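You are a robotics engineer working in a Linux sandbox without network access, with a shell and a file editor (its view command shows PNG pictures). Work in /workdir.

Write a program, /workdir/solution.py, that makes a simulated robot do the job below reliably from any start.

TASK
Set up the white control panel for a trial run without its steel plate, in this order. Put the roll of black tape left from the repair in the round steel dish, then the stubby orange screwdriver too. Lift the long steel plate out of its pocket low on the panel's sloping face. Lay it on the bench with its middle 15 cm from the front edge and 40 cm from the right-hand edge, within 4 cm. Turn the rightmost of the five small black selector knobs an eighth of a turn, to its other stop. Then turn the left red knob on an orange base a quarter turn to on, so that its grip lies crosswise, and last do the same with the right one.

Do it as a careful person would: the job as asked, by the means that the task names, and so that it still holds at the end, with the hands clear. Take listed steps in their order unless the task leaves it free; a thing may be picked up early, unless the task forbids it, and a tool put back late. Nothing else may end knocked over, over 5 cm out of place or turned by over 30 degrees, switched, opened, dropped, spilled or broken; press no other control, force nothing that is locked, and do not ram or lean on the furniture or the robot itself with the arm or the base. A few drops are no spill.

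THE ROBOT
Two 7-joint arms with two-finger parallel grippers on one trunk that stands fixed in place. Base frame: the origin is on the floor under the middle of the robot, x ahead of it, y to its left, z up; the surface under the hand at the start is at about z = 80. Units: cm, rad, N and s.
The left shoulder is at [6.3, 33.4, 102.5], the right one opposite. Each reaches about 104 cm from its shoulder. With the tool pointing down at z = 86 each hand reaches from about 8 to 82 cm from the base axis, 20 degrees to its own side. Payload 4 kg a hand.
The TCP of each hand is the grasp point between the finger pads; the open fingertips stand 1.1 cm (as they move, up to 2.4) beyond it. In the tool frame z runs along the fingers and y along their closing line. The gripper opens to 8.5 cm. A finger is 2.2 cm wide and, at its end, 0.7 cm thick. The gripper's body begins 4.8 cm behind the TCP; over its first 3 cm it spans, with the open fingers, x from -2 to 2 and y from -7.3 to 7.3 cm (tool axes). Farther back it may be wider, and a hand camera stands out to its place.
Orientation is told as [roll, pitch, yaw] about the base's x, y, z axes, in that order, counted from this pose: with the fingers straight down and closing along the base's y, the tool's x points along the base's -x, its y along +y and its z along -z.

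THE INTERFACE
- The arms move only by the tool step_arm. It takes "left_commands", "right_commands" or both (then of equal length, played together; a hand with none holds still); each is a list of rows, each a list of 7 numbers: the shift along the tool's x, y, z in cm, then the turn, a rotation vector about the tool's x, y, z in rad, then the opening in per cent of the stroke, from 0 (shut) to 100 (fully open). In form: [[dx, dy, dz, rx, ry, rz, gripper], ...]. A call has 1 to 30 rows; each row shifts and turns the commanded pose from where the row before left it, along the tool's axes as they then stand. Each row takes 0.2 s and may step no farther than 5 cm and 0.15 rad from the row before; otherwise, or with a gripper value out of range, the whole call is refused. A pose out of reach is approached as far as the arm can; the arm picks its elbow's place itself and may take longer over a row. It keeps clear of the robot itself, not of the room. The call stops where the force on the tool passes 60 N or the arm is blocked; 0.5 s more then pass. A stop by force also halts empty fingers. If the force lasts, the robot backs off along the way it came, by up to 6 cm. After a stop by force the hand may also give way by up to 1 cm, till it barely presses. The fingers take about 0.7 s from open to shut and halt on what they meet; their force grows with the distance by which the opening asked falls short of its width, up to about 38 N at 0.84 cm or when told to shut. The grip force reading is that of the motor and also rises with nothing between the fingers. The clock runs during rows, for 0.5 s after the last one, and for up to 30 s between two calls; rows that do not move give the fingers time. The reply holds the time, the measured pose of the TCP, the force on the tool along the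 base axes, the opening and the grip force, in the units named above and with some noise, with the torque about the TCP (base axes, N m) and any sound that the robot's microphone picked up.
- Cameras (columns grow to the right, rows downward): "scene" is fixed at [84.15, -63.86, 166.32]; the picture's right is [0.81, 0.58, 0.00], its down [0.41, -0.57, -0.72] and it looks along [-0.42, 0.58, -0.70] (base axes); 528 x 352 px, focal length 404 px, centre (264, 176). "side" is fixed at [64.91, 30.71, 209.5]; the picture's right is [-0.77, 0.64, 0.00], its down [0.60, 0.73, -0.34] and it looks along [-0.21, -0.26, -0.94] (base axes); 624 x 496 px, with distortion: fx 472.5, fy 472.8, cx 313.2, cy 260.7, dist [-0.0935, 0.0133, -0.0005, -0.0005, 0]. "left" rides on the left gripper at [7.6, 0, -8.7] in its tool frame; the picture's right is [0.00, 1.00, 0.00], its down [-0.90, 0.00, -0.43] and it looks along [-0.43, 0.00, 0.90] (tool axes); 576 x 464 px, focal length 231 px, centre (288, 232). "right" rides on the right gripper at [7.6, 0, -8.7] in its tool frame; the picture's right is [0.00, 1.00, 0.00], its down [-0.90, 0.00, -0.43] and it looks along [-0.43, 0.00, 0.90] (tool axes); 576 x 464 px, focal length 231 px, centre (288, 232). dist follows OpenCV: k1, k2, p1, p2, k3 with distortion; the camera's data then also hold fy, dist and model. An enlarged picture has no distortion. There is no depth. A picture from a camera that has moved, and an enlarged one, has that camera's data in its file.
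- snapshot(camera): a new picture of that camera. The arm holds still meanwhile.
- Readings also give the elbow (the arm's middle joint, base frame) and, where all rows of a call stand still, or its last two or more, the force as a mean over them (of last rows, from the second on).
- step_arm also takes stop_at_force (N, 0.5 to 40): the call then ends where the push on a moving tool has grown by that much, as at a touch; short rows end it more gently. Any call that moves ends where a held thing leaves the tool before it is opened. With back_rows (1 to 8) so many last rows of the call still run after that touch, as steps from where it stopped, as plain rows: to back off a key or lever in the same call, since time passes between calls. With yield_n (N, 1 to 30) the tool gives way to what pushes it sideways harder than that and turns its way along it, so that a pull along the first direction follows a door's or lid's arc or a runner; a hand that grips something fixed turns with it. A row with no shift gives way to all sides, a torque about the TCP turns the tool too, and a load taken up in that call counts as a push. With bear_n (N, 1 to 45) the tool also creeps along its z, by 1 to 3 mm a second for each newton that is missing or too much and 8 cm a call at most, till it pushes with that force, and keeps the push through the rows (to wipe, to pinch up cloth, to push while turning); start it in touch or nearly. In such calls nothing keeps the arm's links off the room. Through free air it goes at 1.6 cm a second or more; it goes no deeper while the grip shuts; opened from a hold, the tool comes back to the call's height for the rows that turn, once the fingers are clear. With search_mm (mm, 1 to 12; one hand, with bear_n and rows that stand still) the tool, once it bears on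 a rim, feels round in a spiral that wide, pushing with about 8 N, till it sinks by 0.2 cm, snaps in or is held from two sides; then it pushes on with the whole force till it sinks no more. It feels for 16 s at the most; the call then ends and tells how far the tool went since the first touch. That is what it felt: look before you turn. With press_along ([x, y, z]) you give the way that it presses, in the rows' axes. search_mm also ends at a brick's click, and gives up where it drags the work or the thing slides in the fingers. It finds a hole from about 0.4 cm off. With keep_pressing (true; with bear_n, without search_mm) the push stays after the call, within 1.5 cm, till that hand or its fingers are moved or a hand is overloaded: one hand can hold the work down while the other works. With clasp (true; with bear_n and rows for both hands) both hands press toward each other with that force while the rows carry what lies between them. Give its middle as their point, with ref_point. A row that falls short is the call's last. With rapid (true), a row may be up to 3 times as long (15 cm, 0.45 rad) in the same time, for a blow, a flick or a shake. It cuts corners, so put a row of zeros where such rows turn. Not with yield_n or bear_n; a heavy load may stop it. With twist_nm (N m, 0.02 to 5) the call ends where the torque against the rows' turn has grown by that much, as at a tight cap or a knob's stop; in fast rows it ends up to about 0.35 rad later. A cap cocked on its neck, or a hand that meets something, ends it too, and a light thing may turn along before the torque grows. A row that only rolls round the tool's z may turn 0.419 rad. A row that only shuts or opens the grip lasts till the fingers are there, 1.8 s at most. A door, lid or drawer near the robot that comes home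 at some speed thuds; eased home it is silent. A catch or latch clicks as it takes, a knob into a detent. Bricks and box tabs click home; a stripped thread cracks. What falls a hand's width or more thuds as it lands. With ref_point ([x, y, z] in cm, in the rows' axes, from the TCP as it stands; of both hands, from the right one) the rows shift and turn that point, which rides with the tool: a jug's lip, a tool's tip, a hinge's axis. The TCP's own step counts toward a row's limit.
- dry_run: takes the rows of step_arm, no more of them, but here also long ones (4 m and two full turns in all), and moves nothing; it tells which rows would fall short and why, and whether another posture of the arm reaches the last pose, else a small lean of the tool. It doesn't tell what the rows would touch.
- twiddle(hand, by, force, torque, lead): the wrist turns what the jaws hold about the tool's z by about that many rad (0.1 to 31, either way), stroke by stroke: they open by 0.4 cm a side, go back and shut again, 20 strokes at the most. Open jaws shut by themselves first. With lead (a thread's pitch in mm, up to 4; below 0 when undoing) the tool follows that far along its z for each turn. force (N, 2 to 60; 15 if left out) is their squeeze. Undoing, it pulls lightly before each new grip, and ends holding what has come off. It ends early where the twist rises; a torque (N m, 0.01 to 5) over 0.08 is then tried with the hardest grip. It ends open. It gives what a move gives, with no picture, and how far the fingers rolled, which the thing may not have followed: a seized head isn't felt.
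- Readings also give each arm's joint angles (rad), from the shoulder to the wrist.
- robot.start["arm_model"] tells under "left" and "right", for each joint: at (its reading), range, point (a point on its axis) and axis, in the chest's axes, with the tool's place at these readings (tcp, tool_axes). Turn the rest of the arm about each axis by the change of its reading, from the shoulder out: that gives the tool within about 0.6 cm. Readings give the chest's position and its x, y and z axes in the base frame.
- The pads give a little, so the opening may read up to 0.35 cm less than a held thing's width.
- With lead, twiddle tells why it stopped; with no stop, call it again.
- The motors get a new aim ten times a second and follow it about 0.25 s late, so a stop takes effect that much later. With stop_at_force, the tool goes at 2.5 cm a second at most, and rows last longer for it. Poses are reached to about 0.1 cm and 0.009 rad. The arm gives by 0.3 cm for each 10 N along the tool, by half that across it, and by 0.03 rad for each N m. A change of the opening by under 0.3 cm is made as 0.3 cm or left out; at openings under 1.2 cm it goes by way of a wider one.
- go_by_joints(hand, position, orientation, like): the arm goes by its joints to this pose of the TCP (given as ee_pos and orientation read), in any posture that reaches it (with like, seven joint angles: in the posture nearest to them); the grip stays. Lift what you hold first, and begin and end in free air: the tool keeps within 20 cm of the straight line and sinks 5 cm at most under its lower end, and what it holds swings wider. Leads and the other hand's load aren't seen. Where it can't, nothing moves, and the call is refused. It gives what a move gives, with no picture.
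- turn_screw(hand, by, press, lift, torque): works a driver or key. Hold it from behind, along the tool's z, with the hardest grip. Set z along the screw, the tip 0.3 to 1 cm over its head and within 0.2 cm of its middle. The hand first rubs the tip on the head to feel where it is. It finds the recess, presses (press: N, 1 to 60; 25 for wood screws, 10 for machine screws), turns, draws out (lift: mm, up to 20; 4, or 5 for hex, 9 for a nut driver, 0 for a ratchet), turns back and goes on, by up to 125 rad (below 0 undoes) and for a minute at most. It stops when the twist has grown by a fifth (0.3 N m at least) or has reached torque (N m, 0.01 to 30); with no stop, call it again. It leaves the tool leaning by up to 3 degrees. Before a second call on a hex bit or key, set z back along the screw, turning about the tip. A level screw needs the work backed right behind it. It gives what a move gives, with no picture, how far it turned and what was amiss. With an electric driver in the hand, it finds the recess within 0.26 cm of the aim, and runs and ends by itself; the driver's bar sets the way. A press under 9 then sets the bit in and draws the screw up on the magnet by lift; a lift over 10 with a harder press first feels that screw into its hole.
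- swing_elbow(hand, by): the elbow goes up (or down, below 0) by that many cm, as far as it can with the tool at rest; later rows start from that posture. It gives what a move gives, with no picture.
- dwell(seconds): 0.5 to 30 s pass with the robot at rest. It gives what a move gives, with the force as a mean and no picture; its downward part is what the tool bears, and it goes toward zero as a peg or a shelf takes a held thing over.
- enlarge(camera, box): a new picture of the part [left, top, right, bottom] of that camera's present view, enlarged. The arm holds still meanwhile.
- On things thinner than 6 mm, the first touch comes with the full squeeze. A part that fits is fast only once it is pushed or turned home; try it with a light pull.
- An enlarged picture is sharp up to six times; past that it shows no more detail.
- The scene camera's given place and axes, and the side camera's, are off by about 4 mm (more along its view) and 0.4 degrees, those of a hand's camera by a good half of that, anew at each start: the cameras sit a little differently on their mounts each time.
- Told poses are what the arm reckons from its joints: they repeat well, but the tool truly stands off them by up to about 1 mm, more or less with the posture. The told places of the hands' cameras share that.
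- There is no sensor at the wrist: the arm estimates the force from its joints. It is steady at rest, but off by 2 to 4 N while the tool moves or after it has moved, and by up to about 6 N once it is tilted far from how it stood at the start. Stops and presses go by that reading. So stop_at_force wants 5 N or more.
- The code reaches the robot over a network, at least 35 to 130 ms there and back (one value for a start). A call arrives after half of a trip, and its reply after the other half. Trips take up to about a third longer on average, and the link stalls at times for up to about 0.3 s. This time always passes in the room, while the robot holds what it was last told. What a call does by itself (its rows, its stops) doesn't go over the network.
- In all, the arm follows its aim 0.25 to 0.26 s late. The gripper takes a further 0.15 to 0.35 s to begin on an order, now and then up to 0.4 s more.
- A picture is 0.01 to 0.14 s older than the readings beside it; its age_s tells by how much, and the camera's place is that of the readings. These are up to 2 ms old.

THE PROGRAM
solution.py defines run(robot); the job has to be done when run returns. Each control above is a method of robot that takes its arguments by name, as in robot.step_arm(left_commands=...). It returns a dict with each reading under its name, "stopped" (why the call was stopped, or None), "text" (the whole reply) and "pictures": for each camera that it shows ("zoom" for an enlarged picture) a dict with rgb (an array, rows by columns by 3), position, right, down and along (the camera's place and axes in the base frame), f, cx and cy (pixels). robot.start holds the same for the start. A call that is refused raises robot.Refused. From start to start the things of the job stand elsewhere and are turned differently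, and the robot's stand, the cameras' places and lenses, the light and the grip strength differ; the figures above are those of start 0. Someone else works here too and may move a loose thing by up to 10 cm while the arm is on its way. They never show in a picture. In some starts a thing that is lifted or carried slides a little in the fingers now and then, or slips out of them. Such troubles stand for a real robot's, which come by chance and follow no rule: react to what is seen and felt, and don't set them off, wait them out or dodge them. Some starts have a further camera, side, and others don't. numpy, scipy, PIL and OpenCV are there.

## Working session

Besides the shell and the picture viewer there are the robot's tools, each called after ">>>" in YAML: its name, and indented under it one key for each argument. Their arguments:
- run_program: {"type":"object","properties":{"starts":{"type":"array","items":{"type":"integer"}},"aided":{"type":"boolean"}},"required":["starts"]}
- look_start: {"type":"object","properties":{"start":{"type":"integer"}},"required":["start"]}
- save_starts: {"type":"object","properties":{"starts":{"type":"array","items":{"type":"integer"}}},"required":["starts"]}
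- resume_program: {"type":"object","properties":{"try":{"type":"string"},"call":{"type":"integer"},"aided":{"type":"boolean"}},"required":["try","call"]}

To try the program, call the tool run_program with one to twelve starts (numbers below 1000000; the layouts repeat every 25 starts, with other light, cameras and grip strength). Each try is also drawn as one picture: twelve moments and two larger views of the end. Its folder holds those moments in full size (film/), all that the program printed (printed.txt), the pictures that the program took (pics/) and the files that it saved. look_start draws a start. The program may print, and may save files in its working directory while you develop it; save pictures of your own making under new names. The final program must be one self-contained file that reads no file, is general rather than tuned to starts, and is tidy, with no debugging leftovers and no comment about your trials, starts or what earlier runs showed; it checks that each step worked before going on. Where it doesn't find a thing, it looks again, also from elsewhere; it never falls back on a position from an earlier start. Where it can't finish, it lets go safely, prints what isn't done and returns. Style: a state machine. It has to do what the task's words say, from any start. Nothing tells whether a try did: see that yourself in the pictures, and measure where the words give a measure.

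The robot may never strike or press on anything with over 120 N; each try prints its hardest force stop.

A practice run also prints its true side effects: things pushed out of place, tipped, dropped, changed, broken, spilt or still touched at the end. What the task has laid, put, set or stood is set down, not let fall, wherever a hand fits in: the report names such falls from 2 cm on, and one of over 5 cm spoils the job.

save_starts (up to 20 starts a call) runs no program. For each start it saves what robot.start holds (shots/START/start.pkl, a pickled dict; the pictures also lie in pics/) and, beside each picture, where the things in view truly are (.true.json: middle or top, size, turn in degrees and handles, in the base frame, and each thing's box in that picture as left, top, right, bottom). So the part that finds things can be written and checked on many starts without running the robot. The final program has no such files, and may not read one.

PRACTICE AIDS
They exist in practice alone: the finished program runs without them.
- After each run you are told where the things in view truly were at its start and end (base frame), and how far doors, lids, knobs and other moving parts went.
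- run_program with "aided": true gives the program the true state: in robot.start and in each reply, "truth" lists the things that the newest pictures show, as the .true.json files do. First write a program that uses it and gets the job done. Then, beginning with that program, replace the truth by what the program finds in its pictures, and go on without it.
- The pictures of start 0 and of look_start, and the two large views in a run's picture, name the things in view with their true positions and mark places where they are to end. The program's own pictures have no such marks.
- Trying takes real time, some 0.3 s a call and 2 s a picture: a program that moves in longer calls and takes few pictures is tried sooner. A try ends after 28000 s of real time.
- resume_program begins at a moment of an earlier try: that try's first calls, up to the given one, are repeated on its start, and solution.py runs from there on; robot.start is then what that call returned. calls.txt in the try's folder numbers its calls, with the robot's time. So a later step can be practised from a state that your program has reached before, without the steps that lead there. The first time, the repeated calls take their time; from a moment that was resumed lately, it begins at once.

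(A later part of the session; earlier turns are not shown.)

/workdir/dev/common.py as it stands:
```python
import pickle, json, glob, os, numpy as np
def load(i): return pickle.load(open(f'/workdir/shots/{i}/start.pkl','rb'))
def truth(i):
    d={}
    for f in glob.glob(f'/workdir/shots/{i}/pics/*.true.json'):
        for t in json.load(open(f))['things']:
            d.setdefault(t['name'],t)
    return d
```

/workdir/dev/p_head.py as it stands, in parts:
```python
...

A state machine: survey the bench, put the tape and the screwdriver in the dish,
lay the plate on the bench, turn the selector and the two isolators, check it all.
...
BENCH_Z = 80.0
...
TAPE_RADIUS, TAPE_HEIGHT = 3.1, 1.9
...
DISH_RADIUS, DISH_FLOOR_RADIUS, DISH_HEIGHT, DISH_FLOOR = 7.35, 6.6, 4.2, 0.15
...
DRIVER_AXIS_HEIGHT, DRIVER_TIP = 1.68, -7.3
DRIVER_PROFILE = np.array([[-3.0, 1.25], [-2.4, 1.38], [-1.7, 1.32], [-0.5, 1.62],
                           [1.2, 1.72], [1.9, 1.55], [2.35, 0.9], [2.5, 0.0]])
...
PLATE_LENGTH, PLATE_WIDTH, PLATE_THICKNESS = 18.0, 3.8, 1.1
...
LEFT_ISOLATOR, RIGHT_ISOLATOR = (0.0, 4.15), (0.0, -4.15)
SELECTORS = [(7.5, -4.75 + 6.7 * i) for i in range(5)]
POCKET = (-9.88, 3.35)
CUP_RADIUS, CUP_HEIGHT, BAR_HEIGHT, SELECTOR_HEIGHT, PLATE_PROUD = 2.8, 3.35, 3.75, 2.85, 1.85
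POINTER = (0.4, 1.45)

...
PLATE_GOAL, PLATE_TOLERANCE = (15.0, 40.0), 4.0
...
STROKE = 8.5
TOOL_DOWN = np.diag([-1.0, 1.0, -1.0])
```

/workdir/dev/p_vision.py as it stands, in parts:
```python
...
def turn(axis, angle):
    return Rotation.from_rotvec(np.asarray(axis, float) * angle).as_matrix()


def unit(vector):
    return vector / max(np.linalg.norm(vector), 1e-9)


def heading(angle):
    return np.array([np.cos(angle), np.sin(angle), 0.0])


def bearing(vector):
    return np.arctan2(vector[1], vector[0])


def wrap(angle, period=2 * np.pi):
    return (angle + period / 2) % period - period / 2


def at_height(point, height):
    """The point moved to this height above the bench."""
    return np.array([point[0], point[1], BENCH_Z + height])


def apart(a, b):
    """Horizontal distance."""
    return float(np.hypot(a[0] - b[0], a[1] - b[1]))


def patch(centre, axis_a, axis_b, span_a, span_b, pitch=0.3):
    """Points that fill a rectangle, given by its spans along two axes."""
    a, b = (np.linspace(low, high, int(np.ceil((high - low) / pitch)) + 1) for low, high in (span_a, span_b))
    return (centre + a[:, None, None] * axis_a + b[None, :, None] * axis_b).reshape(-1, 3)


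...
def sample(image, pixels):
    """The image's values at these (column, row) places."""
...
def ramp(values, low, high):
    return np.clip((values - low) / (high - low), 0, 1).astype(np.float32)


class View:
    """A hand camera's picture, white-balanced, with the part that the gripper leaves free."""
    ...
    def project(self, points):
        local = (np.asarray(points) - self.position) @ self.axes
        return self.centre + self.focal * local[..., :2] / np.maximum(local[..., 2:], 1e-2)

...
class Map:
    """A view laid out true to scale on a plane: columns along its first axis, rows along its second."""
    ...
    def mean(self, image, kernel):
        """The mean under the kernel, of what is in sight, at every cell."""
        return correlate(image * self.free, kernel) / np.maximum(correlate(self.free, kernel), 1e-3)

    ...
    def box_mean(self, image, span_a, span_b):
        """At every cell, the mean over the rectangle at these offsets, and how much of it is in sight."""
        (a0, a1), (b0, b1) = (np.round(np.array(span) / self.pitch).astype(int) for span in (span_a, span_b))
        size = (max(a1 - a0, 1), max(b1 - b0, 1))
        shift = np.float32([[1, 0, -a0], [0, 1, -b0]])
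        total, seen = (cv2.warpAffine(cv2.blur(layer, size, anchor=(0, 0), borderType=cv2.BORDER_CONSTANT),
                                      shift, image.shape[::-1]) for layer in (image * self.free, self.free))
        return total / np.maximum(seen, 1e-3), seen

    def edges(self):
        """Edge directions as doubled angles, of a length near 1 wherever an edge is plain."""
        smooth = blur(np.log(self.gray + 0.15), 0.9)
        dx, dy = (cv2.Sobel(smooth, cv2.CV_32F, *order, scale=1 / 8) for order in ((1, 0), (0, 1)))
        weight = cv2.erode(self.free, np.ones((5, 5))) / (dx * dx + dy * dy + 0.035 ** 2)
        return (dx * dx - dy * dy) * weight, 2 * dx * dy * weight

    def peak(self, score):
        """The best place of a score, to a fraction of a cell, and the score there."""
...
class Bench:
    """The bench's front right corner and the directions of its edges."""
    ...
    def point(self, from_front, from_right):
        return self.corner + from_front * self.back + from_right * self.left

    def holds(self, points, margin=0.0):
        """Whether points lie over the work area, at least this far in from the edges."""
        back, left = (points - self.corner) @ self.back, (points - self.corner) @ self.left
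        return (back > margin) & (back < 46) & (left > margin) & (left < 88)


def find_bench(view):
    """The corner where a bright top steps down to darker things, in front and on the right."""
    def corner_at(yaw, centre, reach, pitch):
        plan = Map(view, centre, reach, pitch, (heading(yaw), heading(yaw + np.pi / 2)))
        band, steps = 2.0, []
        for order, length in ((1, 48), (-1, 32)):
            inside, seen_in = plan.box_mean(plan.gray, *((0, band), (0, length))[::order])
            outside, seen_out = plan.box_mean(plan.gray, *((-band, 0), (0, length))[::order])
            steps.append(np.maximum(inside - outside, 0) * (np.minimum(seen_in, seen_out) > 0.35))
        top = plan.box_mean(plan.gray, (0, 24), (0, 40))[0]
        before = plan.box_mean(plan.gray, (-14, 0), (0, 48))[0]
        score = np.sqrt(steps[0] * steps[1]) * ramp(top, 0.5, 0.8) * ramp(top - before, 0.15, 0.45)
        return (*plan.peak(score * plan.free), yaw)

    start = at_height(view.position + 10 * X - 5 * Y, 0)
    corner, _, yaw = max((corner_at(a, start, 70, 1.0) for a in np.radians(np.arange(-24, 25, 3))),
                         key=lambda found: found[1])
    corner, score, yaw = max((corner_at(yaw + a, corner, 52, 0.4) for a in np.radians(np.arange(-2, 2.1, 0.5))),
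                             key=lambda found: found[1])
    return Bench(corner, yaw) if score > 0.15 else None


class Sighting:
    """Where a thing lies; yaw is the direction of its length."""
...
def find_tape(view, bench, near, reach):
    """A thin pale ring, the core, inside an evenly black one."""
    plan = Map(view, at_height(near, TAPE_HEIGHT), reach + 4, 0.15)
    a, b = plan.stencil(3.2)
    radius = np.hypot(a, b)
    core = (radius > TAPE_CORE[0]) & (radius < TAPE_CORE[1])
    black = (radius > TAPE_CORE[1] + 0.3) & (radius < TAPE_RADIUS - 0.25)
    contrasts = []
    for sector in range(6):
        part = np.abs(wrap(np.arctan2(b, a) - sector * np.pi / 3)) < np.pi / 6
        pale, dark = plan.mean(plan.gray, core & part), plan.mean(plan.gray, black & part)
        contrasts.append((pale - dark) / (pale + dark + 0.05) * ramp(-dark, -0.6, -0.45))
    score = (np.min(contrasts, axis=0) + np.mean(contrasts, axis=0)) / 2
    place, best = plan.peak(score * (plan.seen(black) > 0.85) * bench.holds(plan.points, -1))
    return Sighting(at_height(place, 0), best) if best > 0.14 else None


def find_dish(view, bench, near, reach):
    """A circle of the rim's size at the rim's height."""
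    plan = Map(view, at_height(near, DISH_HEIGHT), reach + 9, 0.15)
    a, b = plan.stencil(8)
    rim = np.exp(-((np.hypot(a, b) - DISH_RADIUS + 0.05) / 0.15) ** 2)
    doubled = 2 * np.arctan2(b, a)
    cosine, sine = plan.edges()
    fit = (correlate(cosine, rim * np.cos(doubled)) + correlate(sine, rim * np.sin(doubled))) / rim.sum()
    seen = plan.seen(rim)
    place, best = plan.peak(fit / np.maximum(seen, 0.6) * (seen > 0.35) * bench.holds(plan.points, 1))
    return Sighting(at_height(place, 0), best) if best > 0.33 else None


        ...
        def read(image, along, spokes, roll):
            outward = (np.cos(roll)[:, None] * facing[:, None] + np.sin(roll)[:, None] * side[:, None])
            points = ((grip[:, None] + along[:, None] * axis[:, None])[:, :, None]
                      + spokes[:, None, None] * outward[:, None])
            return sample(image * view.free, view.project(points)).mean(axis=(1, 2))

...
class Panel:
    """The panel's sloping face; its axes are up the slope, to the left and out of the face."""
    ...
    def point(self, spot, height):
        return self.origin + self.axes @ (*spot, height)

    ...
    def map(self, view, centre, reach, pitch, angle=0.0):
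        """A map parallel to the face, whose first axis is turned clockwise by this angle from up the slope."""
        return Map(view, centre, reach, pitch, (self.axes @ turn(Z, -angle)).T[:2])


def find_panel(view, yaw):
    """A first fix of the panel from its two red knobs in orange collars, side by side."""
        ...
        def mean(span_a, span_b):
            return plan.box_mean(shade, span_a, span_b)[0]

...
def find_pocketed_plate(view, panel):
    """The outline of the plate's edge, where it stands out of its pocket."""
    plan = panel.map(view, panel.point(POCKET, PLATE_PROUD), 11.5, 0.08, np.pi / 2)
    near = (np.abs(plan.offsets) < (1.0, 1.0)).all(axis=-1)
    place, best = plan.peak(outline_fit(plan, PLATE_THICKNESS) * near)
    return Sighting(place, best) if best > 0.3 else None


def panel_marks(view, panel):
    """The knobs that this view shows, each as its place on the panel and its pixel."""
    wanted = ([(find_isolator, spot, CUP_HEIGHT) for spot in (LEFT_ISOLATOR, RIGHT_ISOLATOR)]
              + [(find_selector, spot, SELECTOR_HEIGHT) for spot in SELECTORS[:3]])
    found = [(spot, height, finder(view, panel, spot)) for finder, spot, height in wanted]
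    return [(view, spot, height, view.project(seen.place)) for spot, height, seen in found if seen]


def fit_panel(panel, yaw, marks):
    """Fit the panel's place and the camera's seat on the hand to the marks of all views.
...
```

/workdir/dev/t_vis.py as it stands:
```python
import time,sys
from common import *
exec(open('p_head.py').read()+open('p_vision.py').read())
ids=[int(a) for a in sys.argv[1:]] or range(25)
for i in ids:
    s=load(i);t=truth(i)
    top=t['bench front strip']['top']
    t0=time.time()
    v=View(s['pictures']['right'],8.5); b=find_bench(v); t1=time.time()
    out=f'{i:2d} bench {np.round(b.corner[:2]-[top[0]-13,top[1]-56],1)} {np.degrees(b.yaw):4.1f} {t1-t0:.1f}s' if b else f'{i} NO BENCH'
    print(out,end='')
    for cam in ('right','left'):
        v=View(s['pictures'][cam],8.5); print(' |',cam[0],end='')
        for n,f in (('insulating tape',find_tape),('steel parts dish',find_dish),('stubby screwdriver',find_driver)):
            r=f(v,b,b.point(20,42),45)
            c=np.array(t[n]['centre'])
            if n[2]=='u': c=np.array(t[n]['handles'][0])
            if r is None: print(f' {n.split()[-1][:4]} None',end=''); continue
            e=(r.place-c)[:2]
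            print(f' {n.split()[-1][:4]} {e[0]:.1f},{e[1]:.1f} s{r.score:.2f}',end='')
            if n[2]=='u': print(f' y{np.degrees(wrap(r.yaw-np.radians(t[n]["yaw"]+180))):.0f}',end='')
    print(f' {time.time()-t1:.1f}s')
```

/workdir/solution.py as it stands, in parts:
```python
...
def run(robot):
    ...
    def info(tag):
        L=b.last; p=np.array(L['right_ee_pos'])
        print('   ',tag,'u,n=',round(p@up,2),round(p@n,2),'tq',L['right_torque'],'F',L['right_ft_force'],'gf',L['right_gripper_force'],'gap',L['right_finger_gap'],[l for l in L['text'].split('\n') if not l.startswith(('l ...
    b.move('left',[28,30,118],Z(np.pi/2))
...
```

```bash
cd /workdir/dev; python3 - <<'E'
s=open('p_vision.py').read()
a=s.index('        band, steps = 2.0, []'); b=s.index('        return (*plan.peak(score * plan.free), yaw)')
s=s[:a]+'''        edges = []
        for order, length in ((1, 48), (-1, 30)):
            inside, seen_in = plan.box_mean(plan.gray, *((0, 2), (-1, 1))[::order])
            outside, seen_out = plan.box_mean(plan.gray, *((-2, 0), (-1, 1))[::order])
            step = np.sqrt(np.maximum(inside - outside, 0)) * ramp(inside, 0.45, 0.65) * (seen_in * seen_out > 0.9)
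            edge, seen = plan.box_mean(step, *((-pitch / 2, pitch / 2), (0, length))[::order])
            edges.append(edge * (seen > 0.35))
        top = plan.box_mean(plan.gray, (0, 24), (0, 40))[0]
        before = plan.box_mean(plan.gray, (-14, 0), (0, 48))[0]
        beside = plan.box_mean(plan.gray, (0, 30), (-14, 0))[0]
        score = edges[0] * edges[1] * ramp(top - before, 0.15, 0.45) * ramp(top - beside, 0.05, 0.35)
'''+s[b:]
s=s.replace("return Bench(corner, yaw) if score > 0.15 else None","return Bench(corner, yaw) if score > 0.1 else None")
s=s.replace('''np.array(span) / self.pitch).astype(int)''','''np.array(span) / self.pitch + 0.499).astype(int)''')
s=s.replace("plan = Map(view, at_height(near, TAPE_HEIGHT), reach + 4, 0.15)","plan = Map(view, at_height(near, TAPE_HEIGHT), reach + 4, 0.12 + reach / 600)")
s=s.replace("plan = Map(view, at_height(near, DISH_HEIGHT), reach + 9, 0.15)","plan = Map(view, at_height(near, DISH_HEIGHT), reach + 9, 0.14 + reach / 600)")
open('p_vision.py','w').write(s)
s=open('p_head.py').read().replace("POINTER = (0.4, 1.45)","POINTER = (0.05, 1.1)")
open('p_head.py','w').write(s)
E
cat > p_arm.py <<'E'


# -------------------------------------------------------------------- arms

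class Setback(Exception):
    """A step did not go as it should."""


def finger_reach(gap):
    """How far the fingertips stand beyond the TCP at this opening."""
    return np.sqrt(5.7 ** 2 - ((gap - 1.25) / 2) ** 2) - 3.3


def hand_points(gap):
    """The corners of the fingers and of their links, in the tool frame."""
    outline = [(1.1, 0.0, 0.0), (1.1, 0.7, 0.0), (0.0, 0.0, 0.0), (0.8, 1.3, 0.4), (1.4, 3.3, 3.7), (1.9, 1.3, 3.7)]
    return np.array([(sx * half, sy * (gap / 2 + out), finger_reach(gap) - back)
                     for half, out, back in outline for sx in (-1, 1) for sy in (-1, 1)])


def swing_and_twist(start, end):
    """Split a change of orientation into a swing of the tool's z and a twist about it."""
    change = start.T @ end
    swing = unit(np.cross(Z, change[:, 2])) * np.arccos(np.clip(change[2, 2], -1, 1))
    return swing, Rotation.from_matrix(turn(swing, -1) @ change).as_rotvec()[2]


class Arm:
    """One arm. It keeps track of the commanded pose, from which every row goes on."""

    def __init__(self, robot, side, readings):
        self.robot, self.side, self.readings = robot, side, readings
        model = robot.start["arm_model"][side]
        chest, chest_axes = np.array(readings["chest position"]), np.array(readings["chest axes"]).T
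        joints = np.array([model["point"][1], model["point"][3], model["point"][5], model["tcp"]])
        self.shoulder = chest + chest_axes @ joints[0]
        self.upper, self.fore, self.hand = np.linalg.norm(np.diff(joints, axis=0), axis=1)
        self.elbow_limit, self.wrist_limit = model["range"][3][1] - 0.09, model["range"][5][1] - 0.12
        self.outward = 1 if side == "left" else -1
        self.aim = self.pose
        self.opening = min(self.gap, STROKE)
        self.mount = np.zeros(6)
        self.heard = ""

    @property
    def pose(self):
        return (np.array(self.readings[self.side + "_ee_pos"], float),
                Rotation.from_euler("xyz", self.readings[self.side + "_orientation"]).as_matrix() @ TOOL_DOWN)

    @property
    def gap(self):
        return self.readings[self.side + "_finger_gap"]

    def view(self, zoom=False):
        if zoom:
            rows, columns = self.robot.start["pictures"][self.side]["rgb"].shape[:2]
            box = [round(v) for v in (0.25 * columns, 0.15 * rows, 0.75 * columns, 0.65 * rows)]
            picture = self.robot.enlarge(camera=self.side, box=box)["pictures"]["zoom"]
        else:
            picture = self.robot.snapshot(camera=self.side)["pictures"][self.side]
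        return View(picture, self.gap, self.mount)

    # -- planning

    def lean(self, position):
        """The least tilt of the tool, away from the shoulder or towards it, that brings a place in reach."""
        radius, height = apart(position, self.shoulder), position[2] - self.shoulder[2]
        for tilt in sorted(np.radians(np.arange(-40, 41)), key=abs):
            wrist = np.array([radius + self.hand * np.sin(tilt), height + self.hand * np.cos(tilt)])
            bend = np.arccos(np.clip((wrist @ wrist - self.upper ** 2 - self.fore ** 2)
                                     / (2 * self.upper * self.fore), -1, 1))
            forearm = bearing(wrist) - np.arctan2(self.upper * np.sin(bend), self.fore + self.upper * np.cos(bend))
            if 0.4 < bend < self.elbow_limit and abs(forearm + np.pi / 2 + tilt) < self.wrist_limit:
                return tilt
        return np.radians(40)

    def upright(self, position, yaw, tilt=None):
        """A pose with the fingers down, leaning no more than it must."""
        hinge = np.cross(Z, heading(bearing(position - self.shoulder)))
        return position, turn(hinge, self.lean(position) if tilt is None else tilt) @ turn(Z, yaw) @ TOOL_DOWN

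    def effort(self, pose):
        """How awkward a pose is to take up from the present one."""
        swing, twist = swing_and_twist(self.aim[1], pose[1])
        camera_inward = -pose[1][:, 0] @ heading(bearing(pose[0] - self.shoulder))
        tilt = np.arccos(np.clip(-pose[1][2, 2], -1, 1))
        return 0.2 * abs(twist) + 4 * tilt + 4 * max(camera_inward - 0.75, 0)

    def path(self, start, end, pace, spin, arc=False, long_way=False):
        """Poses from start to end, along a line or in an arc round the shoulder."""
        swing, twist = swing_and_twist(start[1], end[1])
        if long_way:
            twist -= np.copysign(2 * np.pi, twist)
        angles = [bearing(p - self.shoulder) for p in (start[0], end[0])]
        radii = [apart(p, self.shoulder) for p in (start[0], end[0])]
        length = np.linalg.norm(end[0] - start[0]) * (1.25 if arc else 1)
        count = max(1, int(np.ceil(max(length / pace, np.hypot(np.linalg.norm(swing), twist) / spin))))
        poses = []
        for share in np.arange(1, count + 1) / count:
            position = start[0] + share * (end[0] - start[0])
            if arc:
                spoke = np.interp(share, (0, 1), radii) * heading(np.interp(share, (0, 1), angles))
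                position[:2] = (self.shoulder + spoke)[:2]
            poses.append((position, start[1] @ turn(swing, share) @ turn(Z, share * twist)))
        return poses

    def rows(self, poses):
        return [[*map(float, axes.T @ (target - position)),
                 *map(float, Rotation.from_matrix(axes.T @ target_axes).as_rotvec()),
                 float(100 * self.opening / STROKE)]
                for (position, axes), (target, target_axes) in zip([self.aim] + poses, poses)]

    def can_follow(self, poses, arc=True, long_way=False):
        """Whether the arm can go to the first pose and then straight through the others."""
        steps = self.path(self.aim, poses[0], 12, 0.6, arc, long_way)
        for start, end in zip(poses, poses[1:]):
            steps += self.path(start, end, 25, 0.9)
        try:
            reply = self.robot.dry_run(**{self.side + "_commands": self.rows(steps[:30])})
        except self.robot.Refused:
            return False
        return "fall short" not in reply["text"]

    # -- moving

    def play(self, poses, **options):
        """Go through the poses. Returns why the robot stopped on the way, or None."""
        while poses:
            batch, poses = poses[:30], poses[30:]
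            reply = self.robot.step_arm(**{self.side + "_commands": self.rows(batch)}, **options)
            self.readings.update(reply)
            self.heard += str(reply.get("heard", ""))
            self.aim = self.pose if reply["stopped"] else batch[-1]
            if reply["stopped"]:
                return reply["stopped"]
        return None

    def move(self, pose, pace=3.5, spin=0.14, arc=False, long_way=False):
        """Go to a pose through free air, and make up for what is then missing."""
        for _ in range(3):
            stopped = self.play(self.path(self.aim, pose, pace, spin, arc, long_way))
            if stopped:
                raise Setback(f"the {self.side} arm was {stopped}")
            position, axes = self.pose
            miss = np.linalg.norm(position - pose[0])
            skew = Rotation.from_matrix(axes.T @ pose[1]).magnitude()
            if miss < 0.3 and skew < 0.02:
                return
            self.aim, arc, long_way = self.pose, False, False
        if miss > 1.0 or skew > 0.08:
            raise Setback(f"the {self.side} arm fell short of its pose")

    def shift(self, offset, pace=1.5):
        self.move((self.aim[0] + offset, self.aim[1]), pace)

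    def feel(self, pose, force=7, pace=0.25):
        """Creep to a pose. Returns whether something was touched on the way."""
        return bool(self.play(self.path(self.aim, pose, pace, 0.03), stop_at_force=force))

    def set_fingers(self, opening):
        self.opening = opening
        self.play([self.aim])

    def travel(self, routes, pace=3.5, spin=0.14, arc=True):
        """Go to the first pose of the first route that the arm can follow to its end. Returns its index."""
        for index, poses in enumerate(itertools.islice(routes, 10)):
            for long_way in (False, True):
                if self.can_follow(poses, arc, long_way):
                    self.move(poses[0], pace, spin, arc, long_way)
                    return index
        raise Setback(f"the {self.side} arm finds no way there")

    def rise(self, height, pace=2.0):
        """Go straight up, to this height over the bench at least."""
        position, axes = self.aim
        if position[2] < BENCH_Z + height - 0.1:
            top = at_height(position, height)
            self.move(self.upright(top, bearing(np.cross(Z, axes[:, 1]))), pace)

    def rest_pose(self, angle):
        """A pose well above the bench, this far round from straight ahead to the arm's own side."""
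        position = at_height(self.shoulder + 36 * heading(self.outward * angle), 30)
        return position, self.outward * (angle + np.pi / 2)

    def park(self):
        position, yaw = self.rest_pose(1.05)
        if np.linalg.norm(self.aim[0] - position) > 1:
            self.rise(20)
            self.travel([self.upright(position, yaw + change)] for change in (0, np.pi / 2, -np.pi / 2, np.pi))

    def unwind(self):
        """Take up a plain, elbow-up posture in free air, with every joint far from its ends."""
        self.rise(25)
        position, yaw = self.rest_pose(0)
        reply = self.robot.go_by_joints(hand=self.side, position=position.tolist(), orientation=[0, 0, yaw],
                                        like=[0, 0, 0, 1.7, 0, 1.4, np.pi / 2])
        self.readings.update(reply)
        self.aim = self.pose
E
cat > p_job.py <<'E'


# --------------------------------------------------------------------- job

class Loose:
    """A loose thing: how it is found and gripped, and where it was seen last."""

    def __init__(self, name, finder, width=0.0, opening=0.0, tip_height=0.0, body=None):
        self.name, self.finder = name, finder
        self.width, self.opening, self.tip_height, self.body = width, opening, tip_height, body
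        self.seen = None

    @property
    def grip_height(self):
        return self.tip_height + finger_reach(self.width)


def tape_body():
    """Points on the tape's lower rim, from the bench under its middle."""
    return np.array([TAPE_RADIUS * heading(a) for a in np.radians(np.arange(0, 360, 30))])


def driver_body():
    """Points on the screwdriver's outline, from the bench under its grip point, its butt along x."""
    outline = np.vstack([DRIVER_PROFILE, [(along, 0.3) for along in np.linspace(DRIVER_TIP, -4, 4)]])
    return np.array([(along, side * radius, DRIVER_AXIS_HEIGHT - 0.3) for along, radius in outline for side in (-1, 1)])


def dish_clearance(points, dish):
    """How far points are from the dish's wall."""
    radius, height = np.linalg.norm((points - dish)[..., :2], axis=-1), points[..., 2] - BENCH_Z
    wall = np.interp(height, (0, DISH_HEIGHT), (DISH_FLOOR_RADIUS, DISH_RADIUS - 0.3))
    return np.maximum.reduce([wall - radius, 2.5 * (height - DISH_HEIGHT), radius - DISH_RADIUS])


def tape_clearance(points, tape):
    return np.maximum(np.linalg.norm((points - tape)[..., :2], axis=-1) - TAPE_RADIUS,
                      points[..., 2] - BENCH_Z - TAPE_HEIGHT - DISH_FLOOR)


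class Job:
    """The state machine. Each state does one step, checks it and returns the next state."""

    HOVER, CARRY = 11.0, 5.6
    TRIES = 6

    def __init__(self, robot):
        self.robot = robot
        readings = dict(robot.start)
        self.left, self.right = Arm(robot, "left", readings), Arm(robot, "right", readings)
        self.arm = self.right
        self.tape = Loose("tape", find_tape, 2 * TAPE_RADIUS, STROKE, 0.6, tape_body())
        self.driver = Loose("screwdriver", find_driver, 3.3, 6.0, 0.7, driver_body())
        self.dish = Loose("dish", find_dish)
        self.plate = Loose("plate", find_plate, PLATE_WIDTH, 6.5, 0.25)
        self.bench = self.panel = self.held = None
        self.done = []
        # state: (what it does, where to go on after a setback, the part of the job that it serves)
        self.states = {
            "survey": (self.survey, "survey"),
            "pick tape": (lambda: self.pick(self.tape, "stow tape"), "check tape"),
            "stow tape": (lambda: self.stow(self.tape, "check tape"), "check tape"),
            "check tape": (lambda: self.check_stowed(self.tape, "pick screwdriver", "pick tape"), "check tape"),
            "pick screwdriver": (lambda: self.pick(self.driver, "stow screwdriver"), "check screwdriver"),
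            "stow screwdriver": (lambda: self.stow(self.driver, "check screwdriver"), "check screwdriver"),
            "check screwdriver": (lambda: self.check_stowed(self.driver, "find panel", "pick screwdriver"),
                                  "check screwdriver"),
            "find panel": (self.locate_panel, "find panel"),
            "lift plate": (self.lift_plate, "lift plate"),
            "lay plate": (self.lay_plate, "check plate"),
            "check plate": (self.check_plate, "check plate"),
            "fetch plate": (self.fetch_plate, "check plate"),
            "turn selector": (lambda: self.turn_knob(SELECTORS[0], False, "turn left knob"), "turn selector"),
            "turn left knob": (lambda: self.turn_knob(LEFT_ISOLATOR, True, "turn right knob"), "turn left knob"),
            "turn right knob": (lambda: self.turn_knob(RIGHT_ISOLATOR, True, "review"), "turn right knob"),
            "review": (self.review, "review"),
        }

    def run(self):
        state, visits = "survey", dict.fromkeys(self.states, 0)
        while state != "done":
            visits[state] += 1
            if visits[state] > self.TRIES:
                return self.give_up(state)
            print(f"{self.arm.readings['time']:6.1f} s  {state}")
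            step, fallback = self.states[state]
            try:
                state = step()
            except (Setback, self.robot.Refused) as trouble:
                print(f"          setback: {trouble}")
                self.recover()
                state = fallback
        print("The job is done.")

    def recover(self):
        pass

    def give_up(self, state):
        print("gave up in", state)

    # -- looking

    def use(self, arm):
        """Work with this arm, the other one out of the way."""
        (self.left if arm is self.right else self.right).park()
        self.arm = arm

    def look_down(self, point, height):
        """Take a picture with the hand's camera over a point of the bench."""
        arm = self.arm
        arm.rise(self.HOVER)
        poses = []
        for yaw in np.radians(np.arange(0, 360, 30)):
            poses.append(arm.upright(at_height(point + 4.5 * heading(yaw), height), yaw))
        arm.travel([pose] for pose in sorted(poses, key=arm.effort))
        return arm.view()

    def spot(self, thing, view, reach=14):
        """Look for a thing in a picture, round where it was seen last."""
        seen = thing.finder(view, self.bench, thing.seen.place, reach)
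        thing.seen = seen or thing.seen
        return seen is not None

    def search(self, thing):
        """Find a thing from close above: first where it was seen last, then all over the bench."""
        if thing.seen:
            view = self.look_down(thing.seen.place, 19)
            if self.spot(thing, view):
                return view
        stations = [self.bench.point(back, left) for back, left in ((14, 20), (14, 48), (28, 20), (28, 48), (20, 70))]
        if thing.seen:
            stations.sort(key=lambda station: apart(station, thing.seen.place))
        for station in stations:
            self.use(min(self.arm, self.right, self.left, key=lambda arm: abs(arm.lean(at_height(station, 30)))))
            seen = thing.finder(self.look_down(station, 30), self.bench, station, 32)
            if seen:
                thing.seen = seen
                view = self.look_down(seen.place, 19)
                if self.spot(thing, view, 5):
                    return view
        raise Setback(f"the {thing.name} is not to be seen")

    def survey(self):
        """Find the bench's corner and the things on the bench."""
        views = [arm.view() for arm in (self.right, self.left)]
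        self.bench = find_bench(views[0])
        for place in ((32, -22), (40, -35), (28, -8)):
            if self.bench is None:
                views.append(self.look_down(np.array([*place, BENCH_Z]), 38))
                self.bench = find_bench(views[-1])
        if self.bench is None:
            raise Setback("the bench's corner is not to be seen")
        for thing in (self.dish, self.tape, self.driver):
            sightings = [thing.finder(view, self.bench, self.bench.point(20, 42), 44) for view in views]
            thing.seen = max(filter(None, sightings), key=lambda seen: seen.score, default=None)
        for arm in (self.right, self.left):
            arm.set_fingers(STROKE) if arm.gap < STROKE - 0.3 else None
        for thing in (self.dish, self.tape, self.driver):
            if thing.seen is None:
                self.search(thing)
        return "pick tape"

    # -- tape and screwdriver

    def best_arm(self, *places):
        """The arm that gets to these places with the least tilt."""
        def strain(arm):
            return sum(abs(arm.lean(at_height(place, height))) for place in places for height in (2.5, self.HOVER))
        return min(self.arm, self.right, self.left, key=lambda arm: strain(arm) + 0.1 * (arm is not self.arm))

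    def grip_yaws(self, thing, view):
        """The ways to turn the hand for a grip, the best first: clear of the lead, the dish and the rest."""
        place = at_height(thing.seen.place, thing.grip_height)
        dark = ramp(-view.rgb.max(axis=2), -0.36, -0.26) * view.free

        def cost(yaw):
            pose = self.arm.upright(place, yaw)
            feet = np.vstack([patch(at_height(place, 0.6), heading(yaw), side * heading(yaw + np.pi / 2), (-1.8, 1.8),
                                    (thing.opening / 2 - 0.2, thing.opening / 2 + 2.2)) for side in (-1, 1)])
            clutter = np.mean(sample(dark, view.project(feet)) * self.bench.holds(feet, 0.7))
            room = dish_clearance(place + hand_points(thing.opening) @ pose[1].T, self.dish.seen.place).min()
            return self.arm.effort(pose) + 40 * clutter + 3 * max(1.0 - room, 0)

        if thing is self.tape:
            return sorted(np.radians(np.arange(0, 360, 15)), key=cost)
        return sorted([thing.seen.yaw, thing.seen.yaw + np.pi], key=cost)

    def grasp(self, thing, view):
        """Go down on a thing, looking again on the way in case it has moved, and lift it."""
        arm = self.arm
        arm.opening = thing.opening

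        def route(yaw):
            place = thing.seen.place
            return [arm.upright(at_height(place + 2.5 * heading(yaw), self.HOVER), yaw),
                    arm.upright(at_height(place, thing.grip_height + 4.2), yaw),
                    arm.upright(at_height(place, thing.grip_height), yaw)]

        yaws = self.grip_yaws(thing, view)
        yaw = yaws[arm.travel(map(route, yaws))]
        for stage in (0, 1):
            expected = thing.seen
            if not self.spot(thing, arm.view(), 4) or apart(thing.seen.place, expected.place) > 1.5:
                raise Setback(f"the {thing.name} is no longer where it was")
            if thing is not self.tape:
                yaw += wrap(thing.seen.yaw - yaw, np.pi)
            if stage == 0:
                arm.move(route(yaw)[1], 2.0)
                break
        grip = route(yaw)[2]
        if arm.feel(grip, pace=0.4) and arm.pose[0][2] > grip[0][2] + 0.4:
            raise Setback(f"the fingers met something over the {thing.name}")
        arm.set_fingers(0)
        if abs(arm.gap - thing.width) > 0.6:
            raise Setback(f"the fingers hold {arm.gap} cm, not the {thing.name}")
        position, axes = arm.pose
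        self.held = thing
        self.in_hand = (axes.T @ (thing.seen.place - position), axes.T @ turn(Z, thing.seen.yaw if thing is self.tape else yaw + round((thing.seen.yaw - yaw) / np.pi) * np.pi))
        arm.shift(self.CARRY * Z, 1.0)
        self.check_hold()

    def check_hold(self):
        if self.arm.gap < 0.6 * self.held.width:
            raise Setback(f"the {self.held.name} has slipped out of the fingers")

    def pick(self, thing, then):
        self.use(self.best_arm(thing.seen.place, self.dish.seen.place))
        view = self.search(thing)
        self.grasp(thing, view)
        return then

    def stow_poses(self, thing):
        """Poses that set the held thing on the dish's floor, the roomiest first."""
        arm, dish = self.arm, self.dish.seen.place
        body = self.in_hand[0] + thing.body @ self.in_hand[1].T
        points = np.vstack([body, hand_points(thing.width + 0.7)])
        yaws = np.radians(np.arange(0, 360, 15))
        if thing is self.tape:
            choices = [(dish + side * 2.5 * heading(yaw), yaw) for yaw in yaws for side in (-1, 1)]
        else:
            places = [p for p in patch(dish, X, Y, (-4.5, 4.5), (-4.5, 4.5), 0.35) if apart(p, dish) < 4.6]
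            choices = itertools.product(places, yaws)
        ranked = []
        for place, yaw in choices:
            pose = arm.upright(at_height(place, thing.grip_height + DISH_FLOOR), yaw, self.tilt_at(place, thing))
            world = pose[0] + points @ pose[1].T
            room = dish_clearance(world, dish).min()
            if thing is self.driver and apart(self.tape.seen.place, dish) < DISH_RADIUS:
                room = min(room, tape_clearance(world, self.tape.seen.place).min() + 0.2)
            ranked.append((min(room, 0.8), yaw, pose))
        best = {}
        for room, yaw, pose in sorted(ranked, key=lambda entry: entry[0]):
            best[yaw] = (room - 0.3 * arm.effort(pose), room, pose)
        order = sorted(best.values(), key=lambda entry: -entry[0])
        print("   room", [round(e[1], 2) for e in order[:4]])
        return [entry[2] for entry in order]

    def tilt_at(self, place, thing):
        key = (self.arm.side, round(apart(place, self.arm.shoulder) * 2))
        cache = self.__dict__.setdefault("_tilts", {})
        if key not in cache:
            cache[key] = self.arm.lean(at_height(place, 2.3))
        return cache[key]

    def stow(self, thing, then):
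        """Carry the held thing to the dish and set it down there."""
        arm = self.arm

        def route(pose):
            return [(pose[0] + self.CARRY * Z - 7 * unit(pose[1][:, 0] * [1, 1, 0]), pose[1]),
                    (pose[0] + self.CARRY * Z, pose[1]), pose]

        for _ in range(4):
            poses = self.stow_poses(thing)
            pose = poses[arm.travel(map(route, poses), 2.5, 0.12)]
            self.check_hold()
            planned = self.dish.seen.place
            view = arm.view()
            if not self.spot(self.dish, view):
                self.search(self.dish)
            if thing is self.driver:
                self.spot(self.tape, view, 3)
            moved = self.dish.seen.place - planned
            if np.linalg.norm(moved) < 1.0:
                break
            self.tape.seen.place = self.tape.seen.place + moved * (thing is self.driver)
        else:
            raise Setback("the dish does not stay put")
        pose = (pose[0] + moved, pose[1])
        arm.move(route(pose)[1], 2.0)
        self.check_hold()
        arm.move((pose[0] + 3.5 * Z, pose[1]), 1.0)
        arm.feel((pose[0] - 0.4 * Z, pose[1]))
        print("   set down at", round(arm.pose[0][2] - pose[0][2], 2))
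        arm.set_fingers(min(arm.gap + 0.8, STROKE))
        self.held = None
        thing.seen = Sighting(at_height(pose[0], 0), 0)
        arm.shift(self.CARRY * Z, 1.0)
        return then

    def in_dish(self, thing):
        seen, dish = thing.seen, self.dish.seen.place
        ends = [0] if thing is self.tape else [DRIVER_TIP, 2.0]
        return max(apart(seen.place + end * heading(seen.yaw), dish) for end in ends) < DISH_RADIUS

    def check_stowed(self, thing, then, again):
        self.arm.opening = STROKE
        view = self.search(thing)
        self.spot(self.dish, view)
        return then if self.in_dish(thing) else again

    # -- the plate

    def locate_panel(self):
        """Find the panel from afar, then fit it, and the camera's seat, to three close views."""
        arm = self.right
        self.use(arm)
        arm.rise(20)
        arm.opening = STROKE
        level, panel = Panel(np.zeros(3), self.bench.yaw), None
        for left in (28, 48, 12):
            place = at_height(self.bench.point(27, left), 34)
            arm.travel([(place, level.tool(roll))] for roll in np.radians([180, 135, 225, 90]))
            panel = find_panel(arm.view(), self.bench.yaw)
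            if panel:
                break
        else:
            raise Setback("the panel is not to be seen")
        marks, middle = [], panel.point((3.5, 1.0), 13.5)
        for roll in np.radians([270, 180, 90]):
            tool = panel.tool(roll)
            arm.travel([[(middle - 6.5 * tool[:, 0], tool)]])
            marks += panel_marks(arm.view(), panel)
        if len(marks) < 8:
            raise Setback("too few of the knobs can be made out")
        panel, mount, miss = fit_panel(panel, self.bench.yaw, marks)
        print("   panel", len(marks), panel.origin.round(2), round(panel.yaw, 4), mount.round(4), round(miss, 3))
        if miss > 0.15:
            raise Setback("the views of the panel do not agree")
        self.panel, arm.mount = panel, mount
        return "lift plate"

    def lift_plate(self):
        arm, panel = self.right, self.panel
        tool, opening = panel.tool(np.pi / 2), 3.4
        arm.opening = STROKE
        arm.travel([[(panel.point(POCKET, 19) - 4 * tool[:, 0], tool), (panel.point(POCKET, 2), tool)]])
        seen = find_pocketed_plate(arm.view(), panel)
        if seen is None:
            return "check plate"
        foot = seen.place - PLATE_PROUD * panel.out

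        def over(tip_height):
            return foot + (tip_height + finger_reach(opening)) * panel.out, tool

        arm.opening = opening
        arm.move(over(3.5), 2.5)
        touched = arm.feel(over(-0.9))
        height = (arm.pose[0] - over(0)[0]) @ panel.out
        print("   face at", round(height, 2))
        if not touched or height > 1.0:
            raise Setback("the fingers did not get down beside the plate")
        panel.origin = panel.origin + height * panel.out
        arm.mount[:3] -= height * (tool.T @ panel.out)[2] * np.array([0, 0.43, -0.9]) * -1
        arm.play(arm.path(arm.aim, over(height + 0.35), 0.5, 0.03))
        arm.set_fingers(0)
        if abs(arm.gap - PLATE_THICKNESS) > 0.35:
            raise Setback(f"the fingers hold {arm.gap} cm, not the plate")
        self.held = Loose("plate", find_plate, PLATE_THICKNESS)
        arm.play(arm.path(arm.aim, over(height + 3.0), 0.5, 0.03))
        arm.move(over(height + 8.2), 1.0)
        self.check_hold()
        return "lay plate"

    def lay_plate(self):
        """Set the plate's edge on the bench, leaning well over, and let it down flat on the lower finger."""
        arm, bench = self.right, self.bench
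        goal = bench.point(*PLATE_GOAL)
        away = bench.back
        tool = turn(np.cross(Z, away), np.radians(45)) @ turn(Z, bearing(away) - np.pi / 2) @ TOOL_DOWN
        rest = at_height(goal + 1.7 * away, 3.75)
        route = [(rest + 3.5 * Z, tool), (rest - 1.0 * Z, tool), (rest + 4 * away, tool)]
        clear = arm.aim[0] - 9 * bench.back - 4 * Z
        arm.move((clear, turn(self.panel.left, np.radians(25)) @ arm.aim[1]), 2.0, 0.1)
        arm.travel([route], 2.0, 0.1, arc=False)
        self.check_hold()
        arm.feel(route[1], force=10)
        print("   plate down at", round(arm.pose[0][2] - rest[2], 2))
        for opening in (1.7, 2.4, 3.1):
            arm.set_fingers(opening)
        self.held = None
        self.plate.seen = Sighting(goal, 0)
        arm.shift(3.5 * away + 0.35 * Z, 0.35)
        arm.shift(2 * away + 7 * Z)
        return "check plate"

    def check_plate(self):
        self.arm.opening = STROKE
        self.search(self.plate)
        miss = apart(self.plate.seen.place, self.bench.point(*PLATE_GOAL))
        print("   plate", self.plate.seen.place.round(2), round(self.plate.seen.score, 2), round(miss, 2))
        return "turn selector" if miss < PLATE_TOLERANCE - 1 else "fetch plate"

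    def fetch_plate(self):
        raise Setback("todo")

    # -- the knobs

    def turn_knob(self, spot, is_isolator, then):
        arm, panel = self.right, self.panel
        self.use(arm)
        finder, top, depth, opening, sweep = ((find_isolator, BAR_HEIGHT, 1.2, 2.4, np.pi / 2) if is_isolator else
                                              (find_selector, SELECTOR_HEIGHT, 1.1, 2.2, np.pi / 4))
        middle = panel.point(spot, top)

        def over(tip_height, angle):
            return middle + (tip_height + finger_reach(opening)) * panel.out, panel.tool(np.pi + angle)

        def inspect(angle):
            position, tool = over(5, angle)
            arm.travel([[(position - 4 * tool[:, 0], tool), over(-depth, angle), over(-depth, sweep)]])
            seen = finder(arm.view(zoom=True), panel, spot)
            if seen is None:
                raise Setback("the knob is not to be seen")
            print("   knob", (panel.axes.T @ (seen.place - middle)).round(2), round(np.degrees(seen.yaw), 1), round(seen.score, 2))
            return seen

        if (arm.aim[0] - panel.origin) @ panel.out > 20:
            arm.rise(20)
            arm.travel([[over(11, 0)]])
        arm.opening = opening
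        seen = inspect(0)
        if abs(seen.yaw - sweep) < 0.12:
            return then
        start = seen.yaw if abs(seen.yaw) > 0.12 else 0.0
        middle = seen.place + ((middle - seen.place) @ panel.out) * panel.out
        arm.move(over(1.0, start), 2.0)
        if arm.feel(over(-depth, start)):
            raise Setback("the fingers met the knob's top")
        arm.set_fingers(0)
        print("   gap", arm.gap, arm.readings["right_ft_force"])
        arm.heard = ""
        arm.play(arm.path(arm.aim, over(-depth, sweep + 0.025), 1, 0.08) + [over(-depth, sweep + 0.025)])
        print("   heard", arm.heard, arm.readings["right_ft_force"], arm.readings["right_torque"])
        arm.set_fingers(opening)
        arm.move(over(2.0, sweep), 0.8)
        seen = inspect(sweep)
        if abs(seen.yaw - sweep) > 0.12:
            raise Setback("the knob is not at its stop")
        return then

    def review(self):
        self.right.shift(10 * self.panel.out)
        return "done"


def run(robot):
    Job(robot).run()
E
cat > build.sh <<'E'
cd /workdir/dev; cat p_head.py p_vision.py p_arm.py p_job.py $@ > ../solution.py; python3 -m py_compile ../solution.py && wc -l ../solution.py
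E
sh build.sh; python3 t_vis.py | cut -c1-170
```

```text
1164 ../solution.py
 0 bench [ 0.8 -0.2]  0.5 0.7s | r tape 0.4,-0.8 s0.14 dish 0.5,-0.2 s0.82 scre 0.2,-0.8 s0.52 y3 | l tape 0.4,-0.3 s0.28 dish 0.3,-0.2 s0.67 scre -0.2,-0.2 s0.60 y1 5.7s
 1 bench [0.3 0.1]  1.0 0.5s | r tape -0.3,0.2 s0.32 dish 0.1,0.1 s0.83 scre -0.7,0.2 s0.51 y4 | l tape 0.0,-0.2 s0.33 dish 0.1,-0.2 s0.76 scre -0.2,-0.3 s0.64 y0 6.1s
 2 bench [-0.  0.] -0.5 0.3s | r tape 0.0,-0.7 s0.22 dish 0.0,-0.3 s0.84 scre -0.4,-0.5 s0.50 y3 | l tape -0.1,-0.0 s0.30 dish -0.1,-0.3 s0.67 scre -0.6,0.2 s0.59 y2 4.9s
 3 bench [0.4 0.3]  0.0 0.3s | r tape 0.2,0.0 s0.28 dish 0.5,-0.1 s0.75 scre 0.2,0.1 s0.51 y-0 | l tape -0.2,0.2 s0.27 dish -0.3,0.0 s0.68 scre -0.2,0.7 s0.66 y2 5.5s
 4 bench [0.1 0.3] -0.5 0.3s | r tape 0.3,-0.4 s0.28 dish 0.3,-0.3 s0.84 scre -0.3,-0.8 s0.63 y1 | l tape -0.1,-0.2 s0.38 dish 0.2,-0.3 s0.68 scre -0.3,-0.1 s0.49 y-4 5.4
 5 bench [0.2 0.3]  0.0 0.3s | r tape 0.0,0.2 s0.33 dish 0.2,-0.1 s0.78 scre -0.0,-0.6 s0.61 y-1 | l tape 0.2,0.1 s0.33 dish 0.3,0.1 s0.71 scre 0.2,-0.2 s0.58 y-3 5.1s
 6 bench [0.2 0.5]  0.0 0.3s | r tape 0.1,0.1 s0.35 dish 0.2,0.1 s0.86 scre -0.0,0.2 s0.52 y-1 | l tape -0.2,0.0 s0.36 dish -0.3,0.0 s0.72 scre -0.2,0.6 s0.61 y-0 5.0s
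 7 bench [0.5 0.2]  0.5 0.3s | r tape 0.1,0.2 s0.21 dish 0.3,0.2 s0.84 scre 0.3,0.0 s0.72 y-5 | l tape 0.3,-0.1 s0.25 dish 0.3,0.2 s0.70 scre 0.1,-0.1 s0.62 y-1 4.9s
 8 bench [ 0.7 -0. ]  0.5 0.4s | r tape 0.1,-1.1 s0.22 dish 0.3,-0.2 s0.80 scre -0.3,-1.0 s0.60 y2 | l tape 0.2,0.1 s0.27 dish 0.6,-0.3 s0.74 scre 0.0,-0.2 s0.54 y-0 5.3s
 9 bench [0.4 0.4]  0.0 0.5s | r tape 0.2,-0.5 s0.22 dish 0.2,-0.1 s0.85 scre -0.4,-0.9 s0.65 y-0 | l tape 0.4,-0.5 s0.31 dish 0.2,0.2 s0.83 scre -0.2,-0.5 s0.58 y0 4.9s
10 bench [0.5 0.1]  0.5 0.4s | r tape 0.1,-0.1 s0.31 dish 0.2,0.0 s0.80 scre -0.3,-0.3 s0.62 y3 | l tape -0.0,0.3 s0.30 dish -0.3,0.7 s0.63 scre -0.4,0.2 s0.63 y-2 4.8s
11 bench [0.7 0.4]  0.0 0.3s | r tape 0.3,-0.2 s0.26 dish 0.7,-0.1 s0.85 scre -0.2,-0.0 s0.62 y5 | l tape -0.3,-0.3 s0.31 dish -0.1,-0.1 s0.74 scre -0.5,-0.2 s0.57 y-1 4.
12 bench [0.4 0.3]  0.5 0.3s | r tape 0.1,0.1 s0.19 dish 0.2,0.1 s0.84 scre 0.2,-0.1 s0.58 y-2 | l tape 0.1,-0.1 s0.26 dish 0.2,0.1 s0.75 scre -0.1,0.1 s0.50 y-1 4.7s
13 bench [-0.1  0.1]  0.0 0.3s | r tape -0.3,-0.0 s0.33 dish 0.1,0.0 s0.79 scre -0.2,-0.5 s0.63 y0 | l tape -0.1,-0.2 s0.34 dish -0.5,-0.9 s0.57 scre -0.1,-0.4 s0.54 y-1 
14 bench [0.9 0.3]  0.0 0.3s | r tape 0.6,-0.3 s0.23 dish 0.7,0.0 s0.82 scre 0.4,-0.6 s0.56 y0 | l tape 0.1,-0.1 s0.29 dish 0.3,-0.2 s0.66 scre 0.0,-0.1 s0.56 y-3 4.5s
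15 bench [ 0.2 -0.1]  0.5 0.3s | r tape -0.2,-0.2 s0.30 dish -0.0,-0.1 s0.85 scre 0.0,-0.6 s0.66 y-6 | l tape 0.2,0.2 s0.25 dish -0.1,0.3 s0.77 scre 0.0,0.3 s0.59 y-2 4.6
16 bench [ 0.4 -0. ]  0.0 0.3s | r tape 0.2,-0.7 s0.34 dish 0.5,-0.3 s0.76 scre 0.2,-0.7 s0.50 y-1 | l tape 0.2,-0.5 s0.27 dish 0.3,-0.4 s0.77 scre 0.4,-0.2 s0.58 y-1 4.8
17 bench [ 0.7 -0.1]  0.0 0.3s | r tape 0.5,-0.7 s0.25 dish 0.4,-0.4 s0.85 scre 0.1,-0.7 s0.55 y4 | l tape 0.2,-0.1 s0.25 dish 0.2,0.4 s0.66 scre -0.1,-0.0 s0.54 y0 4.8s
18 bench [-0.1  0.3]  0.0 0.3s | r tape 0.2,-0.1 s0.15 dish 0.0,-0.1 s0.84 scre -0.3,-0.9 s0.62 y-0 | l tape 0.2,-0.1 s0.33 dish 0.0,-0.0 s0.73 scre 0.0,-0.3 s0.49 y-3 4.
19 bench [0.6 0.2]  1.0 0.3s | r tape 0.1,0.2 s0.23 dish 0.3,0.2 s0.75 scre 0.2,-0.1 s0.66 y-2 | l tape -0.1,0.1 s0.27 dish 0.0,0.2 s0.66 scre -0.1,-0.0 s0.57 y-2 4.8s
20 bench [ 0.7 -0.1]  0.5 0.3s | r tape 0.2,-0.5 s0.22 dish 0.3,-0.3 s0.83 scre -0.4,-1.1 s0.67 y2 | l tape 0.1,-0.3 s0.26 dish 0.3,-0.2 s0.69 scre -0.4,-0.5 s0.54 y-3 5.
21 bench [-0.1  0.2] -0.5 0.3s | r tape 0.1,-0.3 s0.24 dish 0.1,-0.3 s0.81 scre 0.1,-0.6 s0.50 y-1 | l tape -0.1,-0.0 s0.35 dish 0.1,0.0 s0.77 scre 0.2,0.3 s0.54 y2 4.8s
22 bench [0.2 0.7]  0.0 0.3s | r tape 0.0,0.2 s0.22 dish 0.3,0.2 s0.79 scre -0.4,-0.0 s0.53 y2 | l tape -0.0,-0.0 s0.31 dish -0.0,0.0 s0.71 scre -0.7,0.2 s0.52 y-4 4.7s
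23 bench [-0.   0.6]  0.0 0.3s | r tape -0.5,0.4 s0.26 dish 0.0,0.5 s0.84 scre -0.7,0.1 s0.71 y5 | l tape 0.1,0.2 s0.31 dish 0.2,-0.3 s0.67 scre -0.3,-0.1 s0.62 y2 4.6s
24 bench [-0.9 26.5] -1.5 0.3s | r tape -0.1,-0.2 s0.31 dish 26.1,10.5 s0.40 scre -0.5,0.1 s0.68 y171 | l tape -0.3,0.3 s0.33 dish 26.2,73.1 s0.54 scre -0.6,0.6 s0.52 y2 
```

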